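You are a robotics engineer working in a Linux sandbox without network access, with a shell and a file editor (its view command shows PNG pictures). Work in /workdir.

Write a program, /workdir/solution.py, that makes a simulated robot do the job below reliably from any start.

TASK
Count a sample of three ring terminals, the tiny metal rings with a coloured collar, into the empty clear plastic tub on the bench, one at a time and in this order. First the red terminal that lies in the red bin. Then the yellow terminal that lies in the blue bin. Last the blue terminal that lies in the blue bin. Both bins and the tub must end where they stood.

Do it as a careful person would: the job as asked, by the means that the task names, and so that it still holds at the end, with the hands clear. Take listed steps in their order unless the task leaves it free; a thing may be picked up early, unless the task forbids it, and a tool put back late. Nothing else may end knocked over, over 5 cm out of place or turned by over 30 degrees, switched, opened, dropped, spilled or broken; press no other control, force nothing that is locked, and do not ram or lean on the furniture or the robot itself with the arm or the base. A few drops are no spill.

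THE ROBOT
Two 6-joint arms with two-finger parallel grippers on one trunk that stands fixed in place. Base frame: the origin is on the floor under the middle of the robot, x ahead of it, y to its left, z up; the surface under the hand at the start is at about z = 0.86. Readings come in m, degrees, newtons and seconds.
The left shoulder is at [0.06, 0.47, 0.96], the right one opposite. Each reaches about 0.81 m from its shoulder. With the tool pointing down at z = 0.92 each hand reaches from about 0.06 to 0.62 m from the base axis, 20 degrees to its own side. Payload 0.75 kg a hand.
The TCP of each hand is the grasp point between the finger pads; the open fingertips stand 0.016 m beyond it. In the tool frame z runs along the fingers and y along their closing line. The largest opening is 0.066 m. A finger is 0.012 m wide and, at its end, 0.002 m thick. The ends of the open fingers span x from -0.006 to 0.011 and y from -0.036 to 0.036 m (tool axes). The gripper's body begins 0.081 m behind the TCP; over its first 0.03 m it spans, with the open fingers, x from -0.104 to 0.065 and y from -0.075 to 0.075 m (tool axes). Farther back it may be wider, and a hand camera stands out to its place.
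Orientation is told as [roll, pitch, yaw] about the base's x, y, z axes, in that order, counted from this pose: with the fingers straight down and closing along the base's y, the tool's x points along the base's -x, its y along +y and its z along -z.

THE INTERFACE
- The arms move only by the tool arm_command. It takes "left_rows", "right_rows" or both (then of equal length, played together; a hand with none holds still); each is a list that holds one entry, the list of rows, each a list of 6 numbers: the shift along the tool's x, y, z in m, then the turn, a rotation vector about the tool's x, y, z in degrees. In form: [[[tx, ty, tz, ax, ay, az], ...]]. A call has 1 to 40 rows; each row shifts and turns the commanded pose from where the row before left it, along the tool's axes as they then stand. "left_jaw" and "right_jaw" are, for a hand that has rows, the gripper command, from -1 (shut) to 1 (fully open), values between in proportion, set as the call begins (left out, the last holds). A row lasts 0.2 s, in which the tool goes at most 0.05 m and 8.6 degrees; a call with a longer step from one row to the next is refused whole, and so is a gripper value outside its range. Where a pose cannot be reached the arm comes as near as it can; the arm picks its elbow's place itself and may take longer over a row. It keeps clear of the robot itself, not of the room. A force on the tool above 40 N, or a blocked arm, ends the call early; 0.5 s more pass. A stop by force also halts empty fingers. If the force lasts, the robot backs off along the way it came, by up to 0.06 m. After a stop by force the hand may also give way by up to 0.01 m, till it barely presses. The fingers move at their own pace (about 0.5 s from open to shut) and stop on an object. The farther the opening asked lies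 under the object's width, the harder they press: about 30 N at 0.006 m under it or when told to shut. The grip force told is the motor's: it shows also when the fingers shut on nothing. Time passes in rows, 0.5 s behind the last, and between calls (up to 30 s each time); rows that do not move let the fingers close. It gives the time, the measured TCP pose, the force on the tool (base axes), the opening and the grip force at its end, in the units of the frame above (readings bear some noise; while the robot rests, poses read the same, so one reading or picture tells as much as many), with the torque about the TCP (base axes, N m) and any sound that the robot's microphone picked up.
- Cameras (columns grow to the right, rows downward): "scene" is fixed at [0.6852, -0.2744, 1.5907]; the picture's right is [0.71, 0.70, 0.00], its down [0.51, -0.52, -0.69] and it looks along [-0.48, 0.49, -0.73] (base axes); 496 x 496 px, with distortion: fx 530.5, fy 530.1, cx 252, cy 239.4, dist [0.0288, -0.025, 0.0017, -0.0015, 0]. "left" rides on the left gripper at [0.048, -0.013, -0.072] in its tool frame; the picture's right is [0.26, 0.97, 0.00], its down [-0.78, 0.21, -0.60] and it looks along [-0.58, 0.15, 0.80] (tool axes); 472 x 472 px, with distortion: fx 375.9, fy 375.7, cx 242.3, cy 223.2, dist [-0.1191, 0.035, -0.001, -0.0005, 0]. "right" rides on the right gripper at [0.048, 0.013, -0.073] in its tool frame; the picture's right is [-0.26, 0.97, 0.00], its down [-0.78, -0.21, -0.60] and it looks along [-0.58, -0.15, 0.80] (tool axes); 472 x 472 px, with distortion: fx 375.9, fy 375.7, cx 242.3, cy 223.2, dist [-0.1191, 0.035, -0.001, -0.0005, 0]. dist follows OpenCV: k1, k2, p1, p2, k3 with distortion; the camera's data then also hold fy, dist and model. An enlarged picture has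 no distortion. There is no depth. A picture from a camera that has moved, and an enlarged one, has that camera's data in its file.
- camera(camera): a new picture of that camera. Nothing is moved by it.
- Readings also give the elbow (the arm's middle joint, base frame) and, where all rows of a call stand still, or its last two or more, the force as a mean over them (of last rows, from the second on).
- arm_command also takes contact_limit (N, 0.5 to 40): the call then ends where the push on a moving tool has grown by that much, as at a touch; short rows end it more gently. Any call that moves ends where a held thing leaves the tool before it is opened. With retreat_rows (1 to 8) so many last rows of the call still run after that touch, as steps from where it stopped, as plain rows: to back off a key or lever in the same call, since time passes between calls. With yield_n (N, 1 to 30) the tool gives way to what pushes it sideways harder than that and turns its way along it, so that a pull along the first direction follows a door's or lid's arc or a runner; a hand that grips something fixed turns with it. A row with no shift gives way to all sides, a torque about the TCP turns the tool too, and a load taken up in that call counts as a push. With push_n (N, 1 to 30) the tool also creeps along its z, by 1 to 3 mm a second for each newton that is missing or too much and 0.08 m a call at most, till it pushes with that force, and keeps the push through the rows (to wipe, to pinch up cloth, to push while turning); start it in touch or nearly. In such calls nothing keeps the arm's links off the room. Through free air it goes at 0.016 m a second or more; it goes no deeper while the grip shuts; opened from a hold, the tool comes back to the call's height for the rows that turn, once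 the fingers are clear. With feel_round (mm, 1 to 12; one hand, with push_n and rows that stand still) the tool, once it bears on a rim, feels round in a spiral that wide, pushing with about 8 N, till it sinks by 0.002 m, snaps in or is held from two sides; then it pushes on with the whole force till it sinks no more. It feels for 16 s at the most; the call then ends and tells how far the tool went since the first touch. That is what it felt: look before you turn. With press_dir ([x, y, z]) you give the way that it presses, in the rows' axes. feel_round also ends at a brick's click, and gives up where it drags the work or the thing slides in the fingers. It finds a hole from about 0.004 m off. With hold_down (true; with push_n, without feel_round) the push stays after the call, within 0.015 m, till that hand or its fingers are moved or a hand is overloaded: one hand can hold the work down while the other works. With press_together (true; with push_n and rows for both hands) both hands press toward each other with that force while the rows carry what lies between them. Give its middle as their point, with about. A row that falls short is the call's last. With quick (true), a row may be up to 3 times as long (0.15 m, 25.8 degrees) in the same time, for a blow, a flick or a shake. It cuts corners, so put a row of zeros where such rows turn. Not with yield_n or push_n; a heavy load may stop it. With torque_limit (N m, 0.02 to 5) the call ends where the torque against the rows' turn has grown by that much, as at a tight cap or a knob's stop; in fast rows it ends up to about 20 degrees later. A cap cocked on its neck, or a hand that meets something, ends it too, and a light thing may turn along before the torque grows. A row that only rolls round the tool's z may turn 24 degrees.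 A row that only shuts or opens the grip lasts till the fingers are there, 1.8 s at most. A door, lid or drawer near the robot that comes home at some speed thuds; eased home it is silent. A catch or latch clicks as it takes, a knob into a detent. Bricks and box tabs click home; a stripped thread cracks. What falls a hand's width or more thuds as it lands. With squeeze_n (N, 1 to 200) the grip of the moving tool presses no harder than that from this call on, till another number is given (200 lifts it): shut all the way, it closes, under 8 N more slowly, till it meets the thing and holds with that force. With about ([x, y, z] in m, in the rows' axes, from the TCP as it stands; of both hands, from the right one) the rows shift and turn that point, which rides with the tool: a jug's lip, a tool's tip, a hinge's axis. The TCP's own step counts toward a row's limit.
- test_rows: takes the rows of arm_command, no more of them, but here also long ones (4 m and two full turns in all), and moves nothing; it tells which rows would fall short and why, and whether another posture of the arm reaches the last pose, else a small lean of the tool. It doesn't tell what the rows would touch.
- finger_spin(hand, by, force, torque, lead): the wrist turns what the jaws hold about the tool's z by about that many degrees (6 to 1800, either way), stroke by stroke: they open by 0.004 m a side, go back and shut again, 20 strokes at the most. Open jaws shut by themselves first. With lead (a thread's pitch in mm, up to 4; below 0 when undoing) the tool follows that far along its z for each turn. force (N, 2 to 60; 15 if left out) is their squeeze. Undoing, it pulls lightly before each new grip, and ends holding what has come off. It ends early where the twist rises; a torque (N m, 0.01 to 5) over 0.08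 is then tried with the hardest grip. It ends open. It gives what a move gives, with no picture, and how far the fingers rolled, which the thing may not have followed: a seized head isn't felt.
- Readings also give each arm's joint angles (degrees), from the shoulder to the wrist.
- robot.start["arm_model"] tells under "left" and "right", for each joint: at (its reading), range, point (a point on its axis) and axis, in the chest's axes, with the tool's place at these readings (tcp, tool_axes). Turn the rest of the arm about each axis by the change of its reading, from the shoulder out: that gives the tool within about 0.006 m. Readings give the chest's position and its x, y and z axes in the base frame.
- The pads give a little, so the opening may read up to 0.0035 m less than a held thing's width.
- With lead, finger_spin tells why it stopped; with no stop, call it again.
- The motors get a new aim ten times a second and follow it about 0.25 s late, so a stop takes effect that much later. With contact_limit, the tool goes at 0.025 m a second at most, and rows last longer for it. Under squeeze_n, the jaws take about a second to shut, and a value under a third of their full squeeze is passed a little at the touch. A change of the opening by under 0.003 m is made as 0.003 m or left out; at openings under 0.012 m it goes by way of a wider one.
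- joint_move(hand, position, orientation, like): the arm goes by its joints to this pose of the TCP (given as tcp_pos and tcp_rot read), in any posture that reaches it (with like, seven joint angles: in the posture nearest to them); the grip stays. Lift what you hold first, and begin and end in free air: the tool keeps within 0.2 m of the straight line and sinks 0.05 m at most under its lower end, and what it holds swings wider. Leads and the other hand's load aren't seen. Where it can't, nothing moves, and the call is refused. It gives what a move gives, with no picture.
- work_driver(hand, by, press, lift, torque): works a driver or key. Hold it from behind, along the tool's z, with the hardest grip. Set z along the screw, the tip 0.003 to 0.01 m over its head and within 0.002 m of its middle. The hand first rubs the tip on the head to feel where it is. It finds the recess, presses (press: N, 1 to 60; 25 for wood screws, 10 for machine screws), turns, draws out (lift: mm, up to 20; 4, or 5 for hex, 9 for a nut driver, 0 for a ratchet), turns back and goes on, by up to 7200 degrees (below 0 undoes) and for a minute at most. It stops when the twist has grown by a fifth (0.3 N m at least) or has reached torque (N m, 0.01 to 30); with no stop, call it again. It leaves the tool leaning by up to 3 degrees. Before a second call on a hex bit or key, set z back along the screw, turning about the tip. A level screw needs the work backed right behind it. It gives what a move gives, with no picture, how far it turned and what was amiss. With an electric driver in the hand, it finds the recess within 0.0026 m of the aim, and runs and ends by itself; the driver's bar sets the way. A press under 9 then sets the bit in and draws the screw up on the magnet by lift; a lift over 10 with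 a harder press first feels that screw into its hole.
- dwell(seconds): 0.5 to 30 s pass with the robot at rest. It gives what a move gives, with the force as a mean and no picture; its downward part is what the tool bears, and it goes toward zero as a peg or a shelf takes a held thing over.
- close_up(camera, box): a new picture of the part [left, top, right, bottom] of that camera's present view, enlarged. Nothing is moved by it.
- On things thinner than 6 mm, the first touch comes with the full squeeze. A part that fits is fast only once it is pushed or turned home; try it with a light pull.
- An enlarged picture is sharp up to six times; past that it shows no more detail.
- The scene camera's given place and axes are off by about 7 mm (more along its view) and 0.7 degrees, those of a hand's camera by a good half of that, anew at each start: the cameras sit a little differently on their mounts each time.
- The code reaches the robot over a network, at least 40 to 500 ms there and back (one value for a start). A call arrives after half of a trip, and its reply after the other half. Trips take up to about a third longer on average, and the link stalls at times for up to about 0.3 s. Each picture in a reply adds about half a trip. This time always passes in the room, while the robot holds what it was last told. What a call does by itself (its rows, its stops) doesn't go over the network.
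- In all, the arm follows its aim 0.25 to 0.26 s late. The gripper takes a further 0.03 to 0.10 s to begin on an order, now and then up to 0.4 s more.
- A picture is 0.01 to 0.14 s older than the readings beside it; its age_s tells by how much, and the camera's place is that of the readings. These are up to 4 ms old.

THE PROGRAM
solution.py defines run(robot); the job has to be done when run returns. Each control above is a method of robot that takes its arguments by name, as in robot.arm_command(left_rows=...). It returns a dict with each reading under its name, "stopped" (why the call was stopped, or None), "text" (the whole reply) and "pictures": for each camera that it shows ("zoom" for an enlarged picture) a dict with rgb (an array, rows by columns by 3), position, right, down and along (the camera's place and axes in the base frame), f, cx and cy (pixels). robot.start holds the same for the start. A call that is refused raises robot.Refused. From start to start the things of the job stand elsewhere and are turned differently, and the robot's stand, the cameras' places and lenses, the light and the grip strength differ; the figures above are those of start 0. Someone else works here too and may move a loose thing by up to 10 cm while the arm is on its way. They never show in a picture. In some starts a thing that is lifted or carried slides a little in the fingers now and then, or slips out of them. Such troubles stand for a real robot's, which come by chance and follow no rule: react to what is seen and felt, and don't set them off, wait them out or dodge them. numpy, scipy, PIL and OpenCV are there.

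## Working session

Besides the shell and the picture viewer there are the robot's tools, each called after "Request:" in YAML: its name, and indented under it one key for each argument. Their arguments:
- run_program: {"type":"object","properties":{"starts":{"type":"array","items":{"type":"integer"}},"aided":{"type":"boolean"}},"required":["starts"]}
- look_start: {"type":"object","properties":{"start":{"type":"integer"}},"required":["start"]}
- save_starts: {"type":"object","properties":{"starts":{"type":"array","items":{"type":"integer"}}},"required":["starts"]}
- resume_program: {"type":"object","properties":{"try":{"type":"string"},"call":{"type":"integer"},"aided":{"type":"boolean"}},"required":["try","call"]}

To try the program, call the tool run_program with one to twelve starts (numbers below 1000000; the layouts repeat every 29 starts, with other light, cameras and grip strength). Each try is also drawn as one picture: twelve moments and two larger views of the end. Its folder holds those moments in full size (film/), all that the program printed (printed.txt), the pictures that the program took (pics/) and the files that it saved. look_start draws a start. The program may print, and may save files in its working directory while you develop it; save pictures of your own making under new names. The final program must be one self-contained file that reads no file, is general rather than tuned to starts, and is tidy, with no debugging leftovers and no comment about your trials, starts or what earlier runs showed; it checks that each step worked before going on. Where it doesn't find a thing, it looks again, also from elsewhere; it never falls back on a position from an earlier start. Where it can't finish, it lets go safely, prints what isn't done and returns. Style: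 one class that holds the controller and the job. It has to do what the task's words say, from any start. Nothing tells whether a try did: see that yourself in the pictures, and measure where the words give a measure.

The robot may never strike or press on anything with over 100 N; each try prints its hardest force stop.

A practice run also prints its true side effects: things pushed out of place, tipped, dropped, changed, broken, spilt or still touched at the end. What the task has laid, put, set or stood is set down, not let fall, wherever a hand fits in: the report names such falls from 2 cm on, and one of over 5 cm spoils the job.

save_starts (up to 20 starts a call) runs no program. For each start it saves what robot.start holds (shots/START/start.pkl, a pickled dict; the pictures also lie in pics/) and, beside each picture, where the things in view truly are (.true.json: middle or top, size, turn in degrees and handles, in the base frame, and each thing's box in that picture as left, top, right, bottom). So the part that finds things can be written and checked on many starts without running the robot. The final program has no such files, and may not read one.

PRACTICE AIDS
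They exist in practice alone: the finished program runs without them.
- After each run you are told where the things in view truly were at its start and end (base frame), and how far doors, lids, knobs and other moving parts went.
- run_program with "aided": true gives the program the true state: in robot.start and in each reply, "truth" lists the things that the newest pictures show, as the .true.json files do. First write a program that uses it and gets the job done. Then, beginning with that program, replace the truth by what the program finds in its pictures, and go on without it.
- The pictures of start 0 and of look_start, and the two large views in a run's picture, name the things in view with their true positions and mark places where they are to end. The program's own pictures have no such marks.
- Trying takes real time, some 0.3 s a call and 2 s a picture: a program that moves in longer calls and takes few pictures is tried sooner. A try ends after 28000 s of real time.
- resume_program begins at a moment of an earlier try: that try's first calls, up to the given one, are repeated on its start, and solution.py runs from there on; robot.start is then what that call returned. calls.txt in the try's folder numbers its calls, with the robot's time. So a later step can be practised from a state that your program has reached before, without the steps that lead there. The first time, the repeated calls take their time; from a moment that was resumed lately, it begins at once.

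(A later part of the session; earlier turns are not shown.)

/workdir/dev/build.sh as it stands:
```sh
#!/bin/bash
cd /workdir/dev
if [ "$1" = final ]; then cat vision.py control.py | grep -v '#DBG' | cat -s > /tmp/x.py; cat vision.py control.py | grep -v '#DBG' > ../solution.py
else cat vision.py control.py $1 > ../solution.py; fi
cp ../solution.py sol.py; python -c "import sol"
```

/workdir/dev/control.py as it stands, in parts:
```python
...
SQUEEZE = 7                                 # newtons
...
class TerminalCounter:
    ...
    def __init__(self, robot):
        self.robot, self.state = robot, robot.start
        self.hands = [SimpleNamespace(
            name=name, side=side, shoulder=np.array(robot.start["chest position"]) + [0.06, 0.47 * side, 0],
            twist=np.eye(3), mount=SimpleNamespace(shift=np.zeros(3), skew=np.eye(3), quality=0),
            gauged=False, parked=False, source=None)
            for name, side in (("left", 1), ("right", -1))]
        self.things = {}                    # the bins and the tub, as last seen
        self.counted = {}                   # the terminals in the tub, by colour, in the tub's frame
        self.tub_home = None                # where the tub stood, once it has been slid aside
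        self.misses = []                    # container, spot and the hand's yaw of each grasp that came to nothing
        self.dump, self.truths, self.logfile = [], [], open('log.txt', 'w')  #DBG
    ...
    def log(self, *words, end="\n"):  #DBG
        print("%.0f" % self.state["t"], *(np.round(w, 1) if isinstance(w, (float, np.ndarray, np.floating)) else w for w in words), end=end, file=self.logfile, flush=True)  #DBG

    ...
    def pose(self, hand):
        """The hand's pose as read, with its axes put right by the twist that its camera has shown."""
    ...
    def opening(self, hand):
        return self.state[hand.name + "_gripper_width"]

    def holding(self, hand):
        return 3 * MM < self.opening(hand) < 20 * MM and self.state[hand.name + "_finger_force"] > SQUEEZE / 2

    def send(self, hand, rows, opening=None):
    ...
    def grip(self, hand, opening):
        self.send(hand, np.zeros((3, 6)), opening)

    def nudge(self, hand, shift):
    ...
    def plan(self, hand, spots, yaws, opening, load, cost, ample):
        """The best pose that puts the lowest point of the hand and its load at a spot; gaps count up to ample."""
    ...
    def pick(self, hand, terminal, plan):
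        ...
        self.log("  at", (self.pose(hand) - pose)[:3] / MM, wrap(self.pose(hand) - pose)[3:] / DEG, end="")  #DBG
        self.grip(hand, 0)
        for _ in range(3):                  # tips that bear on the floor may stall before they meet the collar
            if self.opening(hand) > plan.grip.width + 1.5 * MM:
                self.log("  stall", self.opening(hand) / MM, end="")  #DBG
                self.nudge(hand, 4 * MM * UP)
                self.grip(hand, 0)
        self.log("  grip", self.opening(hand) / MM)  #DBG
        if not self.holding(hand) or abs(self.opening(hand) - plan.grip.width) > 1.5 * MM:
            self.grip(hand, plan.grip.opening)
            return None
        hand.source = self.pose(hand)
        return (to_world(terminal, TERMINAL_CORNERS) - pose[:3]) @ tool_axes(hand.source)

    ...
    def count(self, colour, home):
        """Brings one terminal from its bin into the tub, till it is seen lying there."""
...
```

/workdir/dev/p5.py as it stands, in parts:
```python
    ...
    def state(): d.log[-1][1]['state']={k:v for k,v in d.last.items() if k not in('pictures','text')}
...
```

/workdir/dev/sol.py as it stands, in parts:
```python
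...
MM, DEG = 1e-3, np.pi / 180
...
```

Request:
run_program:
  starts: [20,21,25,28,1000]
  aided: true

```text
start 20: the program ran to its end; ended at 339 s after 208 calls; force stops 0; side effects: none; picture: runs/046_start20/film.png
truly, at the start (base frame, m): ring terminal middle [0.42, 0.27, 0.867], turned -90.0 degrees; weighing tub middle [0.374, 0.012, 0.89], turned -130.0 degrees; ring terminal middle [0.42, -0.19, 0.867], turned -90.0 degrees; ring terminal middle [0.42, -0.15, 0.867], turned -90.0 degrees; blue COUNT bin middle [0.42, -0.17, 0.905], turned -90.0 degrees; red REJECTS bin middle [0.42, 0.27, 0.905], turned -90.0 degrees; sleeved busbar middle [0.585, -0.185, 0.869], turned -92.0 degrees; sleeved busbar middle [0.637, -0.185, 0.869], turned -92.0 degrees
truly, at the end (base frame, m): ring terminal middle [0.376, 0.009, 0.867], turned -129.0 degrees; weighing tub middle [0.374, 0.012, 0.89], turned -130.0 degrees; ring terminal middle [0.356, -0.006, 0.867], turned 52.0 degrees; ring terminal middle [0.394, 0.024, 0.867], turned 49.0 degrees; red REJECTS bin middle [0.42, 0.27, 0.905], turned -90.0 degrees; digital scale tare button middle [0.614, -0.605, 0.879], slid to -0.0 (shut 0.0, open 0.002); test splice middle [0.577, 0.35, 0.868], turned -89.0 degrees; blue COUNT bin middle [0.416, -0.173, 0.905], turned -90.0 degrees; sponge middle [0.61, -0.36, 0.876]
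truly, parts that move: press ram slides from 0 (shut) to 38 (open) mm: -0 at the start, -0 to -0 on the way, -0 at the end; press lever turns from 0 (shut) to 70 (open) degrees: -0 at the start, -0 to -0 on the way, -0 at the end; counter reset button slides from 0 (shut) to 3 (open) mm: -0 at the start, -0 to -0 on the way, -0 at the end; oven tray slides from 0 (shut) to 165 (open) mm: 0 at the start, 0 to 0 on the way, 0 at the end; oven temperature dial turns from 0 (shut) to 240 (open) degrees: 0 at the start, 0 to 0 on the way, 0 at the end; oven switch turns from -25 (shut) to 25 (open) degrees: -25 at the start, -25 to -25 on the way, -25 at the end; printer switch turns from -25 (shut) to 25 (open) degrees: -25 at the start, -25 to -25 on the way, -25 at the end; print button slides from 0 (shut) to 3 (open) mm: -0 at the start, -0 to -0 on the way, -0 at the end
The red terminal is in the tub.
The yellow terminal is in the tub.
The blue terminal is in the tub.

start 21: the program ran to its end; ended at 285 s after 191 calls; force stops 0; side effects: none; picture: runs/046_start21/film.png
truly, at the start (base frame, m): ring terminal middle [0.421, 0.27, 0.867], turned -90.0 degrees; weighing tub middle [0.397, 0.049, 0.89], turned -105.0 degrees; ring terminal middle [0.42, -0.19, 0.867], turned -90.0 degrees; ring terminal middle [0.42, -0.15, 0.867], turned -90.0 degrees; blue COUNT bin middle [0.42, -0.17, 0.905], turned -90.0 degrees; red REJECTS bin middle [0.42, 0.27, 0.905], turned -90.0 degrees; sleeved busbar middle [0.585, -0.185, 0.869], turned -92.0 degrees; sleeved busbar middle [0.637, -0.185, 0.869], turned -92.0 degrees
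truly, at the end (base frame, m): ring terminal middle [0.391, 0.047, 0.867], turned 76.0 degrees; weighing tub middle [0.393, 0.04, 0.89], turned -104.0 degrees; ring terminal middle [0.397, 0.024, 0.867], turned -104.0 degrees; ring terminal middle [0.405, 0.074, 0.867], turned -104.0 degrees; red REJECTS bin middle [0.425, 0.268, 0.905], turned -89.0 degrees; digital scale tare button middle [0.614, -0.605, 0.879], slid to -0.0 (shut 0.0, open 0.002); test splice middle [0.577, 0.35, 0.868], turned -89.0 degrees; blue COUNT bin middle [0.42, -0.17, 0.905], turned -90.0 degrees; sponge middle [0.61, -0.36, 0.876]
truly, parts that move: press ram slides from 0 (shut) to 38 (open) mm: -0 at the start, -0 to -0 on the way, -0 at the end; digital scale tare button slides from 0 (shut) to 2 (open) mm: -0 at the start, -0 to -0 on the way, -0 at the end; press lever turns from 0 (shut) to 70 (open) degrees: -0 at the start, -0 to -0 on the way, -0 at the end; oven tray slides from 0 (shut) to 165 (open) mm: 0 at the start, 0 to 0 on the way, 0 at the end; counter reset button slides from 0 (shut) to 3 (open) mm: -0 at the start, -0 to -0 on the way, -0 at the end; oven temperature dial turns from 0 (shut) to 240 (open) degrees: 0 at the start, 0 to 0 on the way, 0 at the end; oven switch turns from -25 (shut) to 25 (open) degrees: -25 at the start, -25 to -25 on the way, -25 at the end; printer switch turns from -25 (shut) to 25 (open) degrees: -25 at the start, -25 to -25 on the way, -25 at the end
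The red terminal is in the tub.
The yellow terminal is in the tub.
The blue terminal is in the tub.

start 25: the program ran to its end; ended at 268 s after 160 calls; force stops 0; side effects: none; picture: runs/046_start25/film.png
truly, at the start (base frame, m): ring terminal middle [0.321, 0.32, 0.867], turned -90.0 degrees; weighing tub middle [0.266, 0.077, 0.89], turned 123.0 degrees; ring terminal middle [0.32, -0.14, 0.867], turned -90.0 degrees; ring terminal middle [0.32, -0.1, 0.867], turned -90.0 degrees; blue COUNT bin middle [0.32, -0.12, 0.905], turned -90.0 degrees; red REJECTS bin middle [0.32, 0.32, 0.905], turned -90.0 degrees; sleeved busbar middle [0.485, -0.135, 0.869], turned -92.0 degrees; sleeved busbar middle [0.537, -0.135, 0.869], turned -92.0 degrees; sleeved busbar middle [0.589, -0.135, 0.869], turned -87.0 degrees; press lever middle [0.568, 0.394, 1.14], turned to -0.0 degrees (shut 0.0, open 70.0); sponge middle [0.51, -0.31, 0.876]; oven temperature dial middle [0.675, 0.015, 0.96], turned to 0.0 degrees (shut 0.0, open 240.0); test splice middle [0.477, 0.4, 0.868], turned -89.0 degrees; oven switch middle [0.679, -0.012, 0.902], turned to -25.0 degrees (shut -25.0, open 25.0)
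truly, at the end (base frame, m): ring terminal middle [0.264, 0.077, 0.867], turned 123.0 degrees; weighing tub middle [0.268, 0.074, 0.89], turned 123.0 degrees; ring terminal middle [0.287, 0.063, 0.867], turned -58.0 degrees; ring terminal middle [0.259, 0.102, 0.867], turned -57.0 degrees; red REJECTS bin middle [0.319, 0.32, 0.905], turned -90.0 degrees; test splice middle [0.477, 0.4, 0.868], turned -89.0 degrees; digital scale tare button middle [0.514, -0.555, 0.879], slid to -0.0 (shut 0.0, open 0.002); rubber stamp middle [0.52, -0.67, 0.899], turned -85.0 degrees; digital scale middle [0.6, -0.5, 0.869], turned -90.0 degrees; blue COUNT bin middle [0.32, -0.121, 0.905], turned -90.0 degrees
truly, parts that move: press lever turns from 0 (shut) to 70 (open) degrees: -0 at the start, -0 to -0 on the way, -0 at the end; oven temperature dial turns from 0 (shut) to 240 (open) degrees: 0 at the start, 0 to 0 on the way, 0 at the end; oven switch turns from -25 (shut) to 25 (open) degrees: -25 at the start, -25 to -25 on the way, -25 at the end; press ram slides from 0 (shut) to 38 (open) mm: -0 at the start, -0 to -0 on the way, -0 at the end; counter reset button slides from 0 (shut) to 3 (open) mm: -0 at the start, -0 to -0 on the way, -0 at the end; oven tray slides from 0 (shut) to 165 (open) mm: 0 at the start, 0 to 0 on the way, 0 at the end; printer switch turns from -25 (shut) to 25 (open) degrees: -25 at the start, -25 to -25 on the way, -25 at the end; print button slides from 0 (shut) to 3 (open) mm: -0 at the start, -0 to -0 on the way, -0 at the end
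The red terminal is in the tub.
The yellow terminal is in the tub.
The blue terminal is in the tub.

start 28: the program ran to its end; ended at 266 s after 171 calls; force stops 0; side effects: none; picture: runs/046_start28/film.png
truly, at the start (base frame, m): ring terminal middle [0.321, 0.22, 0.867], turned -90.0 degrees; weighing tub middle [0.296, -0.027, 0.89], turned -126.0 degrees; ring terminal middle [0.32, -0.24, 0.867], turned -90.0 degrees; ring terminal middle [0.32, -0.2, 0.867], turned -90.0 degrees; blue COUNT bin middle [0.32, -0.22, 0.905], turned -90.0 degrees; red REJECTS bin middle [0.32, 0.22, 0.905], turned -90.0 degrees; sleeved busbar middle [0.485, -0.235, 0.869], turned -92.0 degrees; sleeved busbar middle [0.537, -0.235, 0.869], turned -92.0 degrees; press lever middle [0.568, 0.294, 1.14], turned to -0.0 degrees (shut 0.0, open 70.0); sleeved busbar middle [0.589, -0.235, 0.869], turned -87.0 degrees; test splice middle [0.477, 0.3, 0.868], turned -89.0 degrees; sponge middle [0.51, -0.41, 0.876]; oven temperature dial middle [0.675, -0.085, 0.96], turned to 0.0 degrees (shut 0.0, open 240.0)
truly, at the end (base frame, m): ring terminal middle [0.299, -0.032, 0.867], turned -125.0 degrees; weighing tub middle [0.296, -0.028, 0.89], turned -126.0 degrees; ring terminal middle [0.281, -0.04, 0.867], turned 52.0 degrees; ring terminal middle [0.305, -0.011, 0.867], turned 52.0 degrees; sponge middle [0.51, -0.41, 0.876]; blue COUNT bin middle [0.319, -0.222, 0.905], turned -90.0 degrees; red REJECTS bin middle [0.319, 0.222, 0.905], turned -90.0 degrees; digital scale tare button middle [0.514, -0.655, 0.879], slid to -0.0 (shut 0.0, open 0.002); test splice middle [0.477, 0.3, 0.868], turned -89.0 degrees; press lever middle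 [0.568, 0.294, 1.14], turned to -0.0 degrees (shut 0.0, open 70.0); digital scale middle [0.6, -0.6, 0.869], turned -90.0 degrees; sleeved busbar middle [0.485, -0.235, 0.869], turned -92.0 degrees
truly, parts that move: press lever turns from 0 (shut) to 70 (open) degrees: -0 at the start, -0 to -0 on the way, -0 at the end; oven temperature dial turns from 0 (shut) to 240 (open) degrees: 0 at the start, 0 to 0 on the way, 0 at the end; press ram slides from 0 (shut) to 38 (open) mm: -0 at the start, -0 to -0 on the way, -0 at the end; oven tray slides from 0 (shut) to 165 (open) mm: 0 at the start, 0 to 0 on the way, 0 at the end; counter reset button slides from 0 (shut) to 3 (open) mm: -0 at the start, -0 to -0 on the way, -0 at the end; oven switch turns from -25 (shut) to 25 (open) degrees: -25 at the start, -25 to -25 on the way, -25 at the end; printer switch turns from -25 (shut) to 25 (open) degrees: -25 at the start, -25 to -25 on the way, -25 at the end; print button slides from 0 (shut) to 3 (open) mm: -0 at the start, -0 to -0 on the way, -0 at the end
The red terminal is in the tub.
The yellow terminal is in the tub.
The blue terminal is in the tub.

start 1000: the program ran to its end; ended at 234 s after 170 calls; force stops 0; side effects: none; picture: runs/046_start1000/film.png
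truly, at the start (base frame, m): ring terminal middle [0.371, 0.32, 0.867], turned -90.0 degrees; weighing tub middle [0.315, 0.042, 0.89], turned -23.0 degrees; ring terminal middle [0.37, -0.14, 0.867], turned -90.0 degrees; ring terminal middle [0.37, -0.1, 0.867], turned -90.0 degrees; blue COUNT bin middle [0.37, -0.12, 0.905], turned -90.0 degrees; red REJECTS bin middle [0.37, 0.32, 0.905], turned -90.0 degrees; sleeved busbar middle [0.535, -0.135, 0.869], turned -92.0 degrees; press lever middle [0.618, 0.394, 1.14], turned to -0.0 degrees (shut 0.0, open 70.0); sleeved busbar middle [0.587, -0.135, 0.869], turned -92.0 degrees; test splice middle [0.527, 0.4, 0.868], turned -89.0 degrees; press ram middle [0.615, 0.43, 1.015], slid to -0.0 (shut 0.0, open 0.038); sponge middle [0.56, -0.31, 0.876]; sleeved busbar middle [0.639, -0.135, 0.869], turned -87.0 degrees
truly, at the end (base frame, m): ring terminal middle [0.312, 0.04, 0.867], turned 158.0 degrees; weighing tub middle [0.314, 0.044, 0.89], turned -23.0 degrees; ring terminal middle [0.298, 0.058, 0.867], turned -22.0 degrees; ring terminal middle [0.335, 0.045, 0.867], turned -20.0 degrees; red REJECTS bin middle [0.37, 0.32, 0.905], turned -90.0 degrees; test splice middle [0.527, 0.4, 0.868], turned -89.0 degrees; digital scale tare button middle [0.564, -0.555, 0.879], slid to -0.0 (shut 0.0, open 0.002); press lever middle [0.618, 0.394, 1.14], turned to -0.0 degrees (shut 0.0, open 70.0); rubber stamp middle [0.57, -0.67, 0.899], turned -85.0 degrees; sponge middle [0.56, -0.31, 0.876]; digital scale middle [0.65, -0.5, 0.869], turned -90.0 degrees
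truly, parts that move: press lever turns from 0 (shut) to 70 (open) degrees: -0 at the start, -0 to -0 on the way, -0 at the end; press ram slides from 0 (shut) to 38 (open) mm: -0 at the start, -0 to -0 on the way, -0 at the end; digital scale tare button slides from 0 (shut) to 2 (open) mm: -0 at the start, -0 to -0 on the way, -0 at the end; oven tray slides from 0 (shut) to 165 (open) mm: 0 at the start, 0 to 0 on the way, 0 at the end; oven temperature dial turns from 0 (shut) to 240 (open) degrees: 0 at the start, 0 to 0 on the way, 0 at the end; oven switch turns from -25 (shut) to 25 (open) degrees: -25 at the start, -25 to -25 on the way, -25 at the end; printer switch turns from -25 (shut) to 25 (open) degrees: -25 at the start, -25 to -25 on the way, -25 at the end; print button slides from 0 (shut) to 3 (open) mm: -0 at the start, -0 to -0 on the way, -0 at the end
The red terminal is in the tub.
The yellow terminal is in the tub.
The blue terminal is in the tub.
```

```bash
cd /workdir; cp dev/final_045.py solution.py; grep -h "SLIP\|STOP\|lost" runs/046_start*/log.txt | cut -c1-330; grep -c SLIP runs/046_start*/log.txt | tr '\n' ' '; echo; grep -h "left the tool" runs/0[34]*_start*/log.txt | cut -c1-100 | tail -22; cd dev; python - <<'E'
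import cv2,glob,numpy as np
ims=[]
for run,ns in (('045_start20',(11,12)),('045_start21',(-4,-3,-2,-1)),('045_start25',(-7,-6)),('045_start28',(11,12))):
    fs=sorted(glob.glob(f'/workdir/runs/{run}/pics/*.png'))
    for n in ns:
        im=cv2.resize(cv2.imread(fs[n]),(360,360)); cv2.putText(im,run[4:]+' '+fs[n].split('/')[-1],(5,350),0,0.5,(0,255,255)); ims.append(im)
cv2.imwrite('/workdir/m.png',np.vstack([np.hstack(ims[:5]),np.hstack(ims[5:])]))
E
```

```text
221 STOP [3.  1.8 1. ] [ 403.1 -126.7 1004.9] stopped in row 6 (right hand): the held thing left the tool; the commanded pose is now the 
221 SLIP 24 rows 159s z868 w6.2 f6.6 | 214s z869 w5.9 f7.2 | 215s z873 w5.9 f7.6 | 216s z877 w5.9 f7.6 | 216s z885 w5.9 f7.4 | 217s z891 w5.9 f6.8 | 219s z983 w5.9 f7.8 | 221s z1005 w0.0 f20.7 stopped in row 6 (right hand): the held thing left the tool; the commanded pose is now the measured one
41 lost sight at 55.0
85 SLIP 1 rows 81s z870 w5.9 f7.7 | 82s z873 w5.9 f8.3 | 82s z873 w5.9 f8.5 | 83s z879 w5.9 f8.3 | 84s z887 w5.9 f8.0 | 85s z892 w6.4 f0.2 None
243 SLIP 1 rows 189s z869 w6.2 f8.7 | 190s z867 w6.2 f8.1 | 190s z866 w6.2 f7.7 | 240s z866 w6.2 f8.2 | 240s z870 w6.2 f8.7 | 241s z872 w6.2 f8.4 | 242s z878 w6.2 f8.3 | 243s z887 w6.6 f0.1 None
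68 SLIP 1 rows 65s z865 w6.1 f7.5 | 66s z868 w6.1 f7.9 | 67s z879 w6.1 f7.8 | 68s z885 w6.4 f0.1 None
runs/046_start1000/log.txt:0 runs/046_start20/log.txt:1 runs/046_start21/log.txt:2 runs/046_start25/log.txt:0 runs/046_start28/log.txt:1 
68 STOP [-0.4 -1.1 -2.8] [ 310.  -417.2  949.6] stopped in row 2 (right hand): the held thing left t
846 STOP [-5.1 -6.5 -4.9] [ 308.8 -143.3  972.1] stopped in row 2 (right hand): the held thing left 
235 STOP [-6.5  4.4 -1.7] [410.5 275.5 869.7] stopped in row 1 (left hand): the held thing left the 
(1.9 0.6 15.1 0.9 3)(2.5 1.1 15.1 2.8 4)(3.1 1.9 14.6 4.4 5)(3.5 2.8 12.8 4.6 6)(3.6 3.5 11.3 5.1 7)
(1.1 1.8 8.9 0.0 -2)(0.9 1.7 7.3 0.5 -2)(-0.4 0.4 5.0 0.1 -2)(-0.2 0.7 4.0 1.2 -1)(-0.9 -0.1 3.0 2.2
762 STOP [-5.2 -7.7 -1.2] [ 446.4 -203.3  932.4] stopped in row 1 (right hand): the held thing left 
364 STOP [ 0.2 -1.2  0.8] [287.  297.  869.2] stopped in row 1 (left hand): the held thing left the 
839 STOP [-1.4  1.1  0.4] [315.3 189.8 884. ] stopped in row 1 (left hand): the held thing left the 
166 STOP [-11.7 -19.4  -4.9] [371.4  34.1 880.2] stopped in row 2 (right hand): the held thing left 
225 STOP [3.  3.  2.2] [ 395.4 -124.2 1007.9] stopped in row 5 (right hand): the held thing left the
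269 STOP [-0.1  0.4 -0.1] [ 268.3  -20.4 1010.2] stopped in row 7 (right hand): the held thing left 
82 STOP [-1.1  1.2 -1.4] [ 281.6  114.3 1004.3] stopped in row 7 (left hand): the held thing left th
103 STOP [-0.7 -0.6 -1.6] [328.  203.6 993.3] stopped in row 9 (left hand): the held thing left the 
246 STOP [-9.   7.6 -5.3] [394.8 186.1 997.5] stopped in row 11 (left hand): the held thing left the
248 STOP [-4.2  4.8 -4.2] [394.8 186.1 997.1] stopped in row 1 (left hand): the held thing left the 
502 STOP [ -4.2 -10.5  -0.7] [413.3 -81.4 872.9] stopped in row 1 (right hand): the held thing left 
242 STOP [-5.7 -9.2 -5.7] [ 350.    33.8 1014.5] stopped in row 15 (right hand): the held thing left
63 STOP [-1.5  0.4 -0.8] [ 359.3  133.  1003.6] stopped in row 9 (left hand): the held thing left th
221 STOP [3.  1.8 1. ] [ 403.1 -126.7 1004.9] stopped in row 6 (right hand): the held thing left the
221 SLIP 24 rows 159s z868 w6.2 f6.6 | 214s z869 w5.9 f7.2 | 215s z873 w5.9 f7.6 | 216s z877 w5.9 f7
```

View /workdir/m.png

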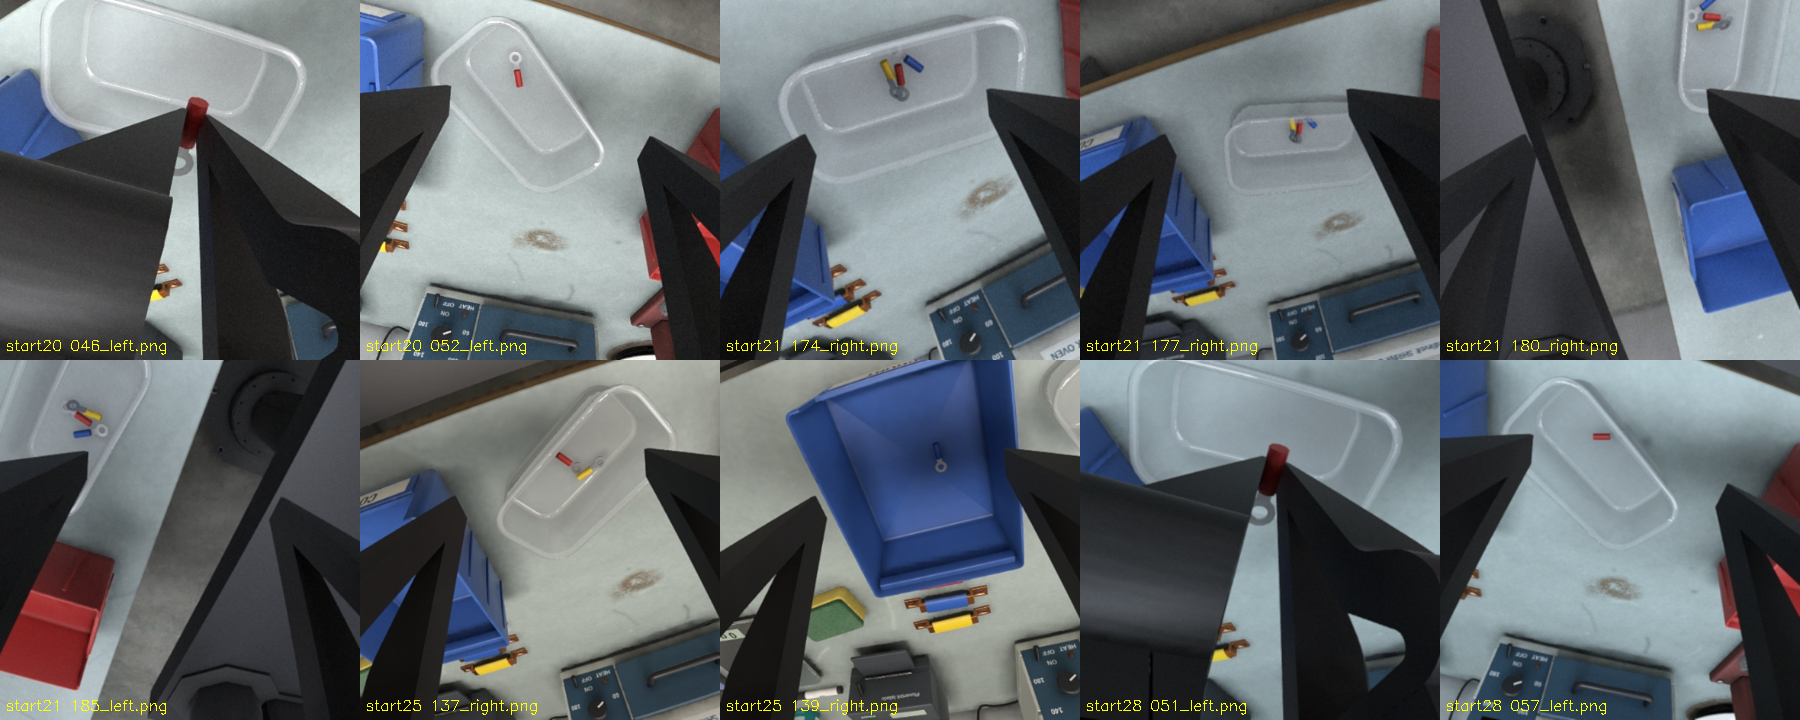

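```bash
cd /workdir/dev; python - <<'E'
s=open('control.py').read()
def rep(a,b):
    global s
    assert s.count(a)==1,(a,s.count(a))
    s=s.replace(a,b)
rep('''        return 3 * MM < self.opening(hand) < 20 * MM and self.state[hand.name + "_finger_force"] > SQUEEZE / 2
''','''        """Whether something keeps shut fingers apart; the grip force is no guide, as it may drop for a moment."""
        return hand.shut and 3 * MM < self.opening(hand) < 20 * MM
''')
rep('''        self.send(hand, np.zeros((3, 6)), opening)
''','''        hand.shut = opening == 0
        self.send(hand, np.zeros((3, 6)), opening)
''')
rep("gauged=False, parked=False, source=None)","gauged=False, parked=False, shut=False, source=None)")
rep('''        if not self.holding(hand) or abs(self.opening(hand) - plan.grip.width) > 1.5 * MM:''','''        if abs(self.opening(hand) - plan.grip.width) > 1.5 * MM:''')
open('control.py','w').write(s)
E
cat > p22.py <<'E'


class Probe(TerminalCounter):
    def send(self, hand, rows, opening=None):
        was = self.holding(hand)
        ok = super().send(hand, rows, opening)
        if was and opening is None and (not self.holding(hand) or self.state[hand.name + "_finger_force"] < 3.5):
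            self.log("SLIP" if not self.holding(hand) else "WEAK", len(rows), "rows z", self.pose(hand)[2] / MM, "w", self.opening(hand) / MM, "f", self.state[hand.name + "_finger_force"], (self.state["stopped"] or "")[:60])
        return ok


def run(robot):
    Probe(robot).run()
E
./build.sh p22.py; grep -n "holding(" control.py | cut -c1-140
```

```text
159:    def holding(self, hand):
265:        sight = SHUT_SIGHT if self.holding(hand) else OPEN_SIGHT
270:        if not self.holding(hand) and self.opening(hand) < 0.9 * FULL_OPENING:
528:            if self.holding(hand) and self.locate(hand, view, "tub"):
533:            elif self.holding(hand):
535:            if not self.holding(hand):
605:            if self.holding(hand):
```

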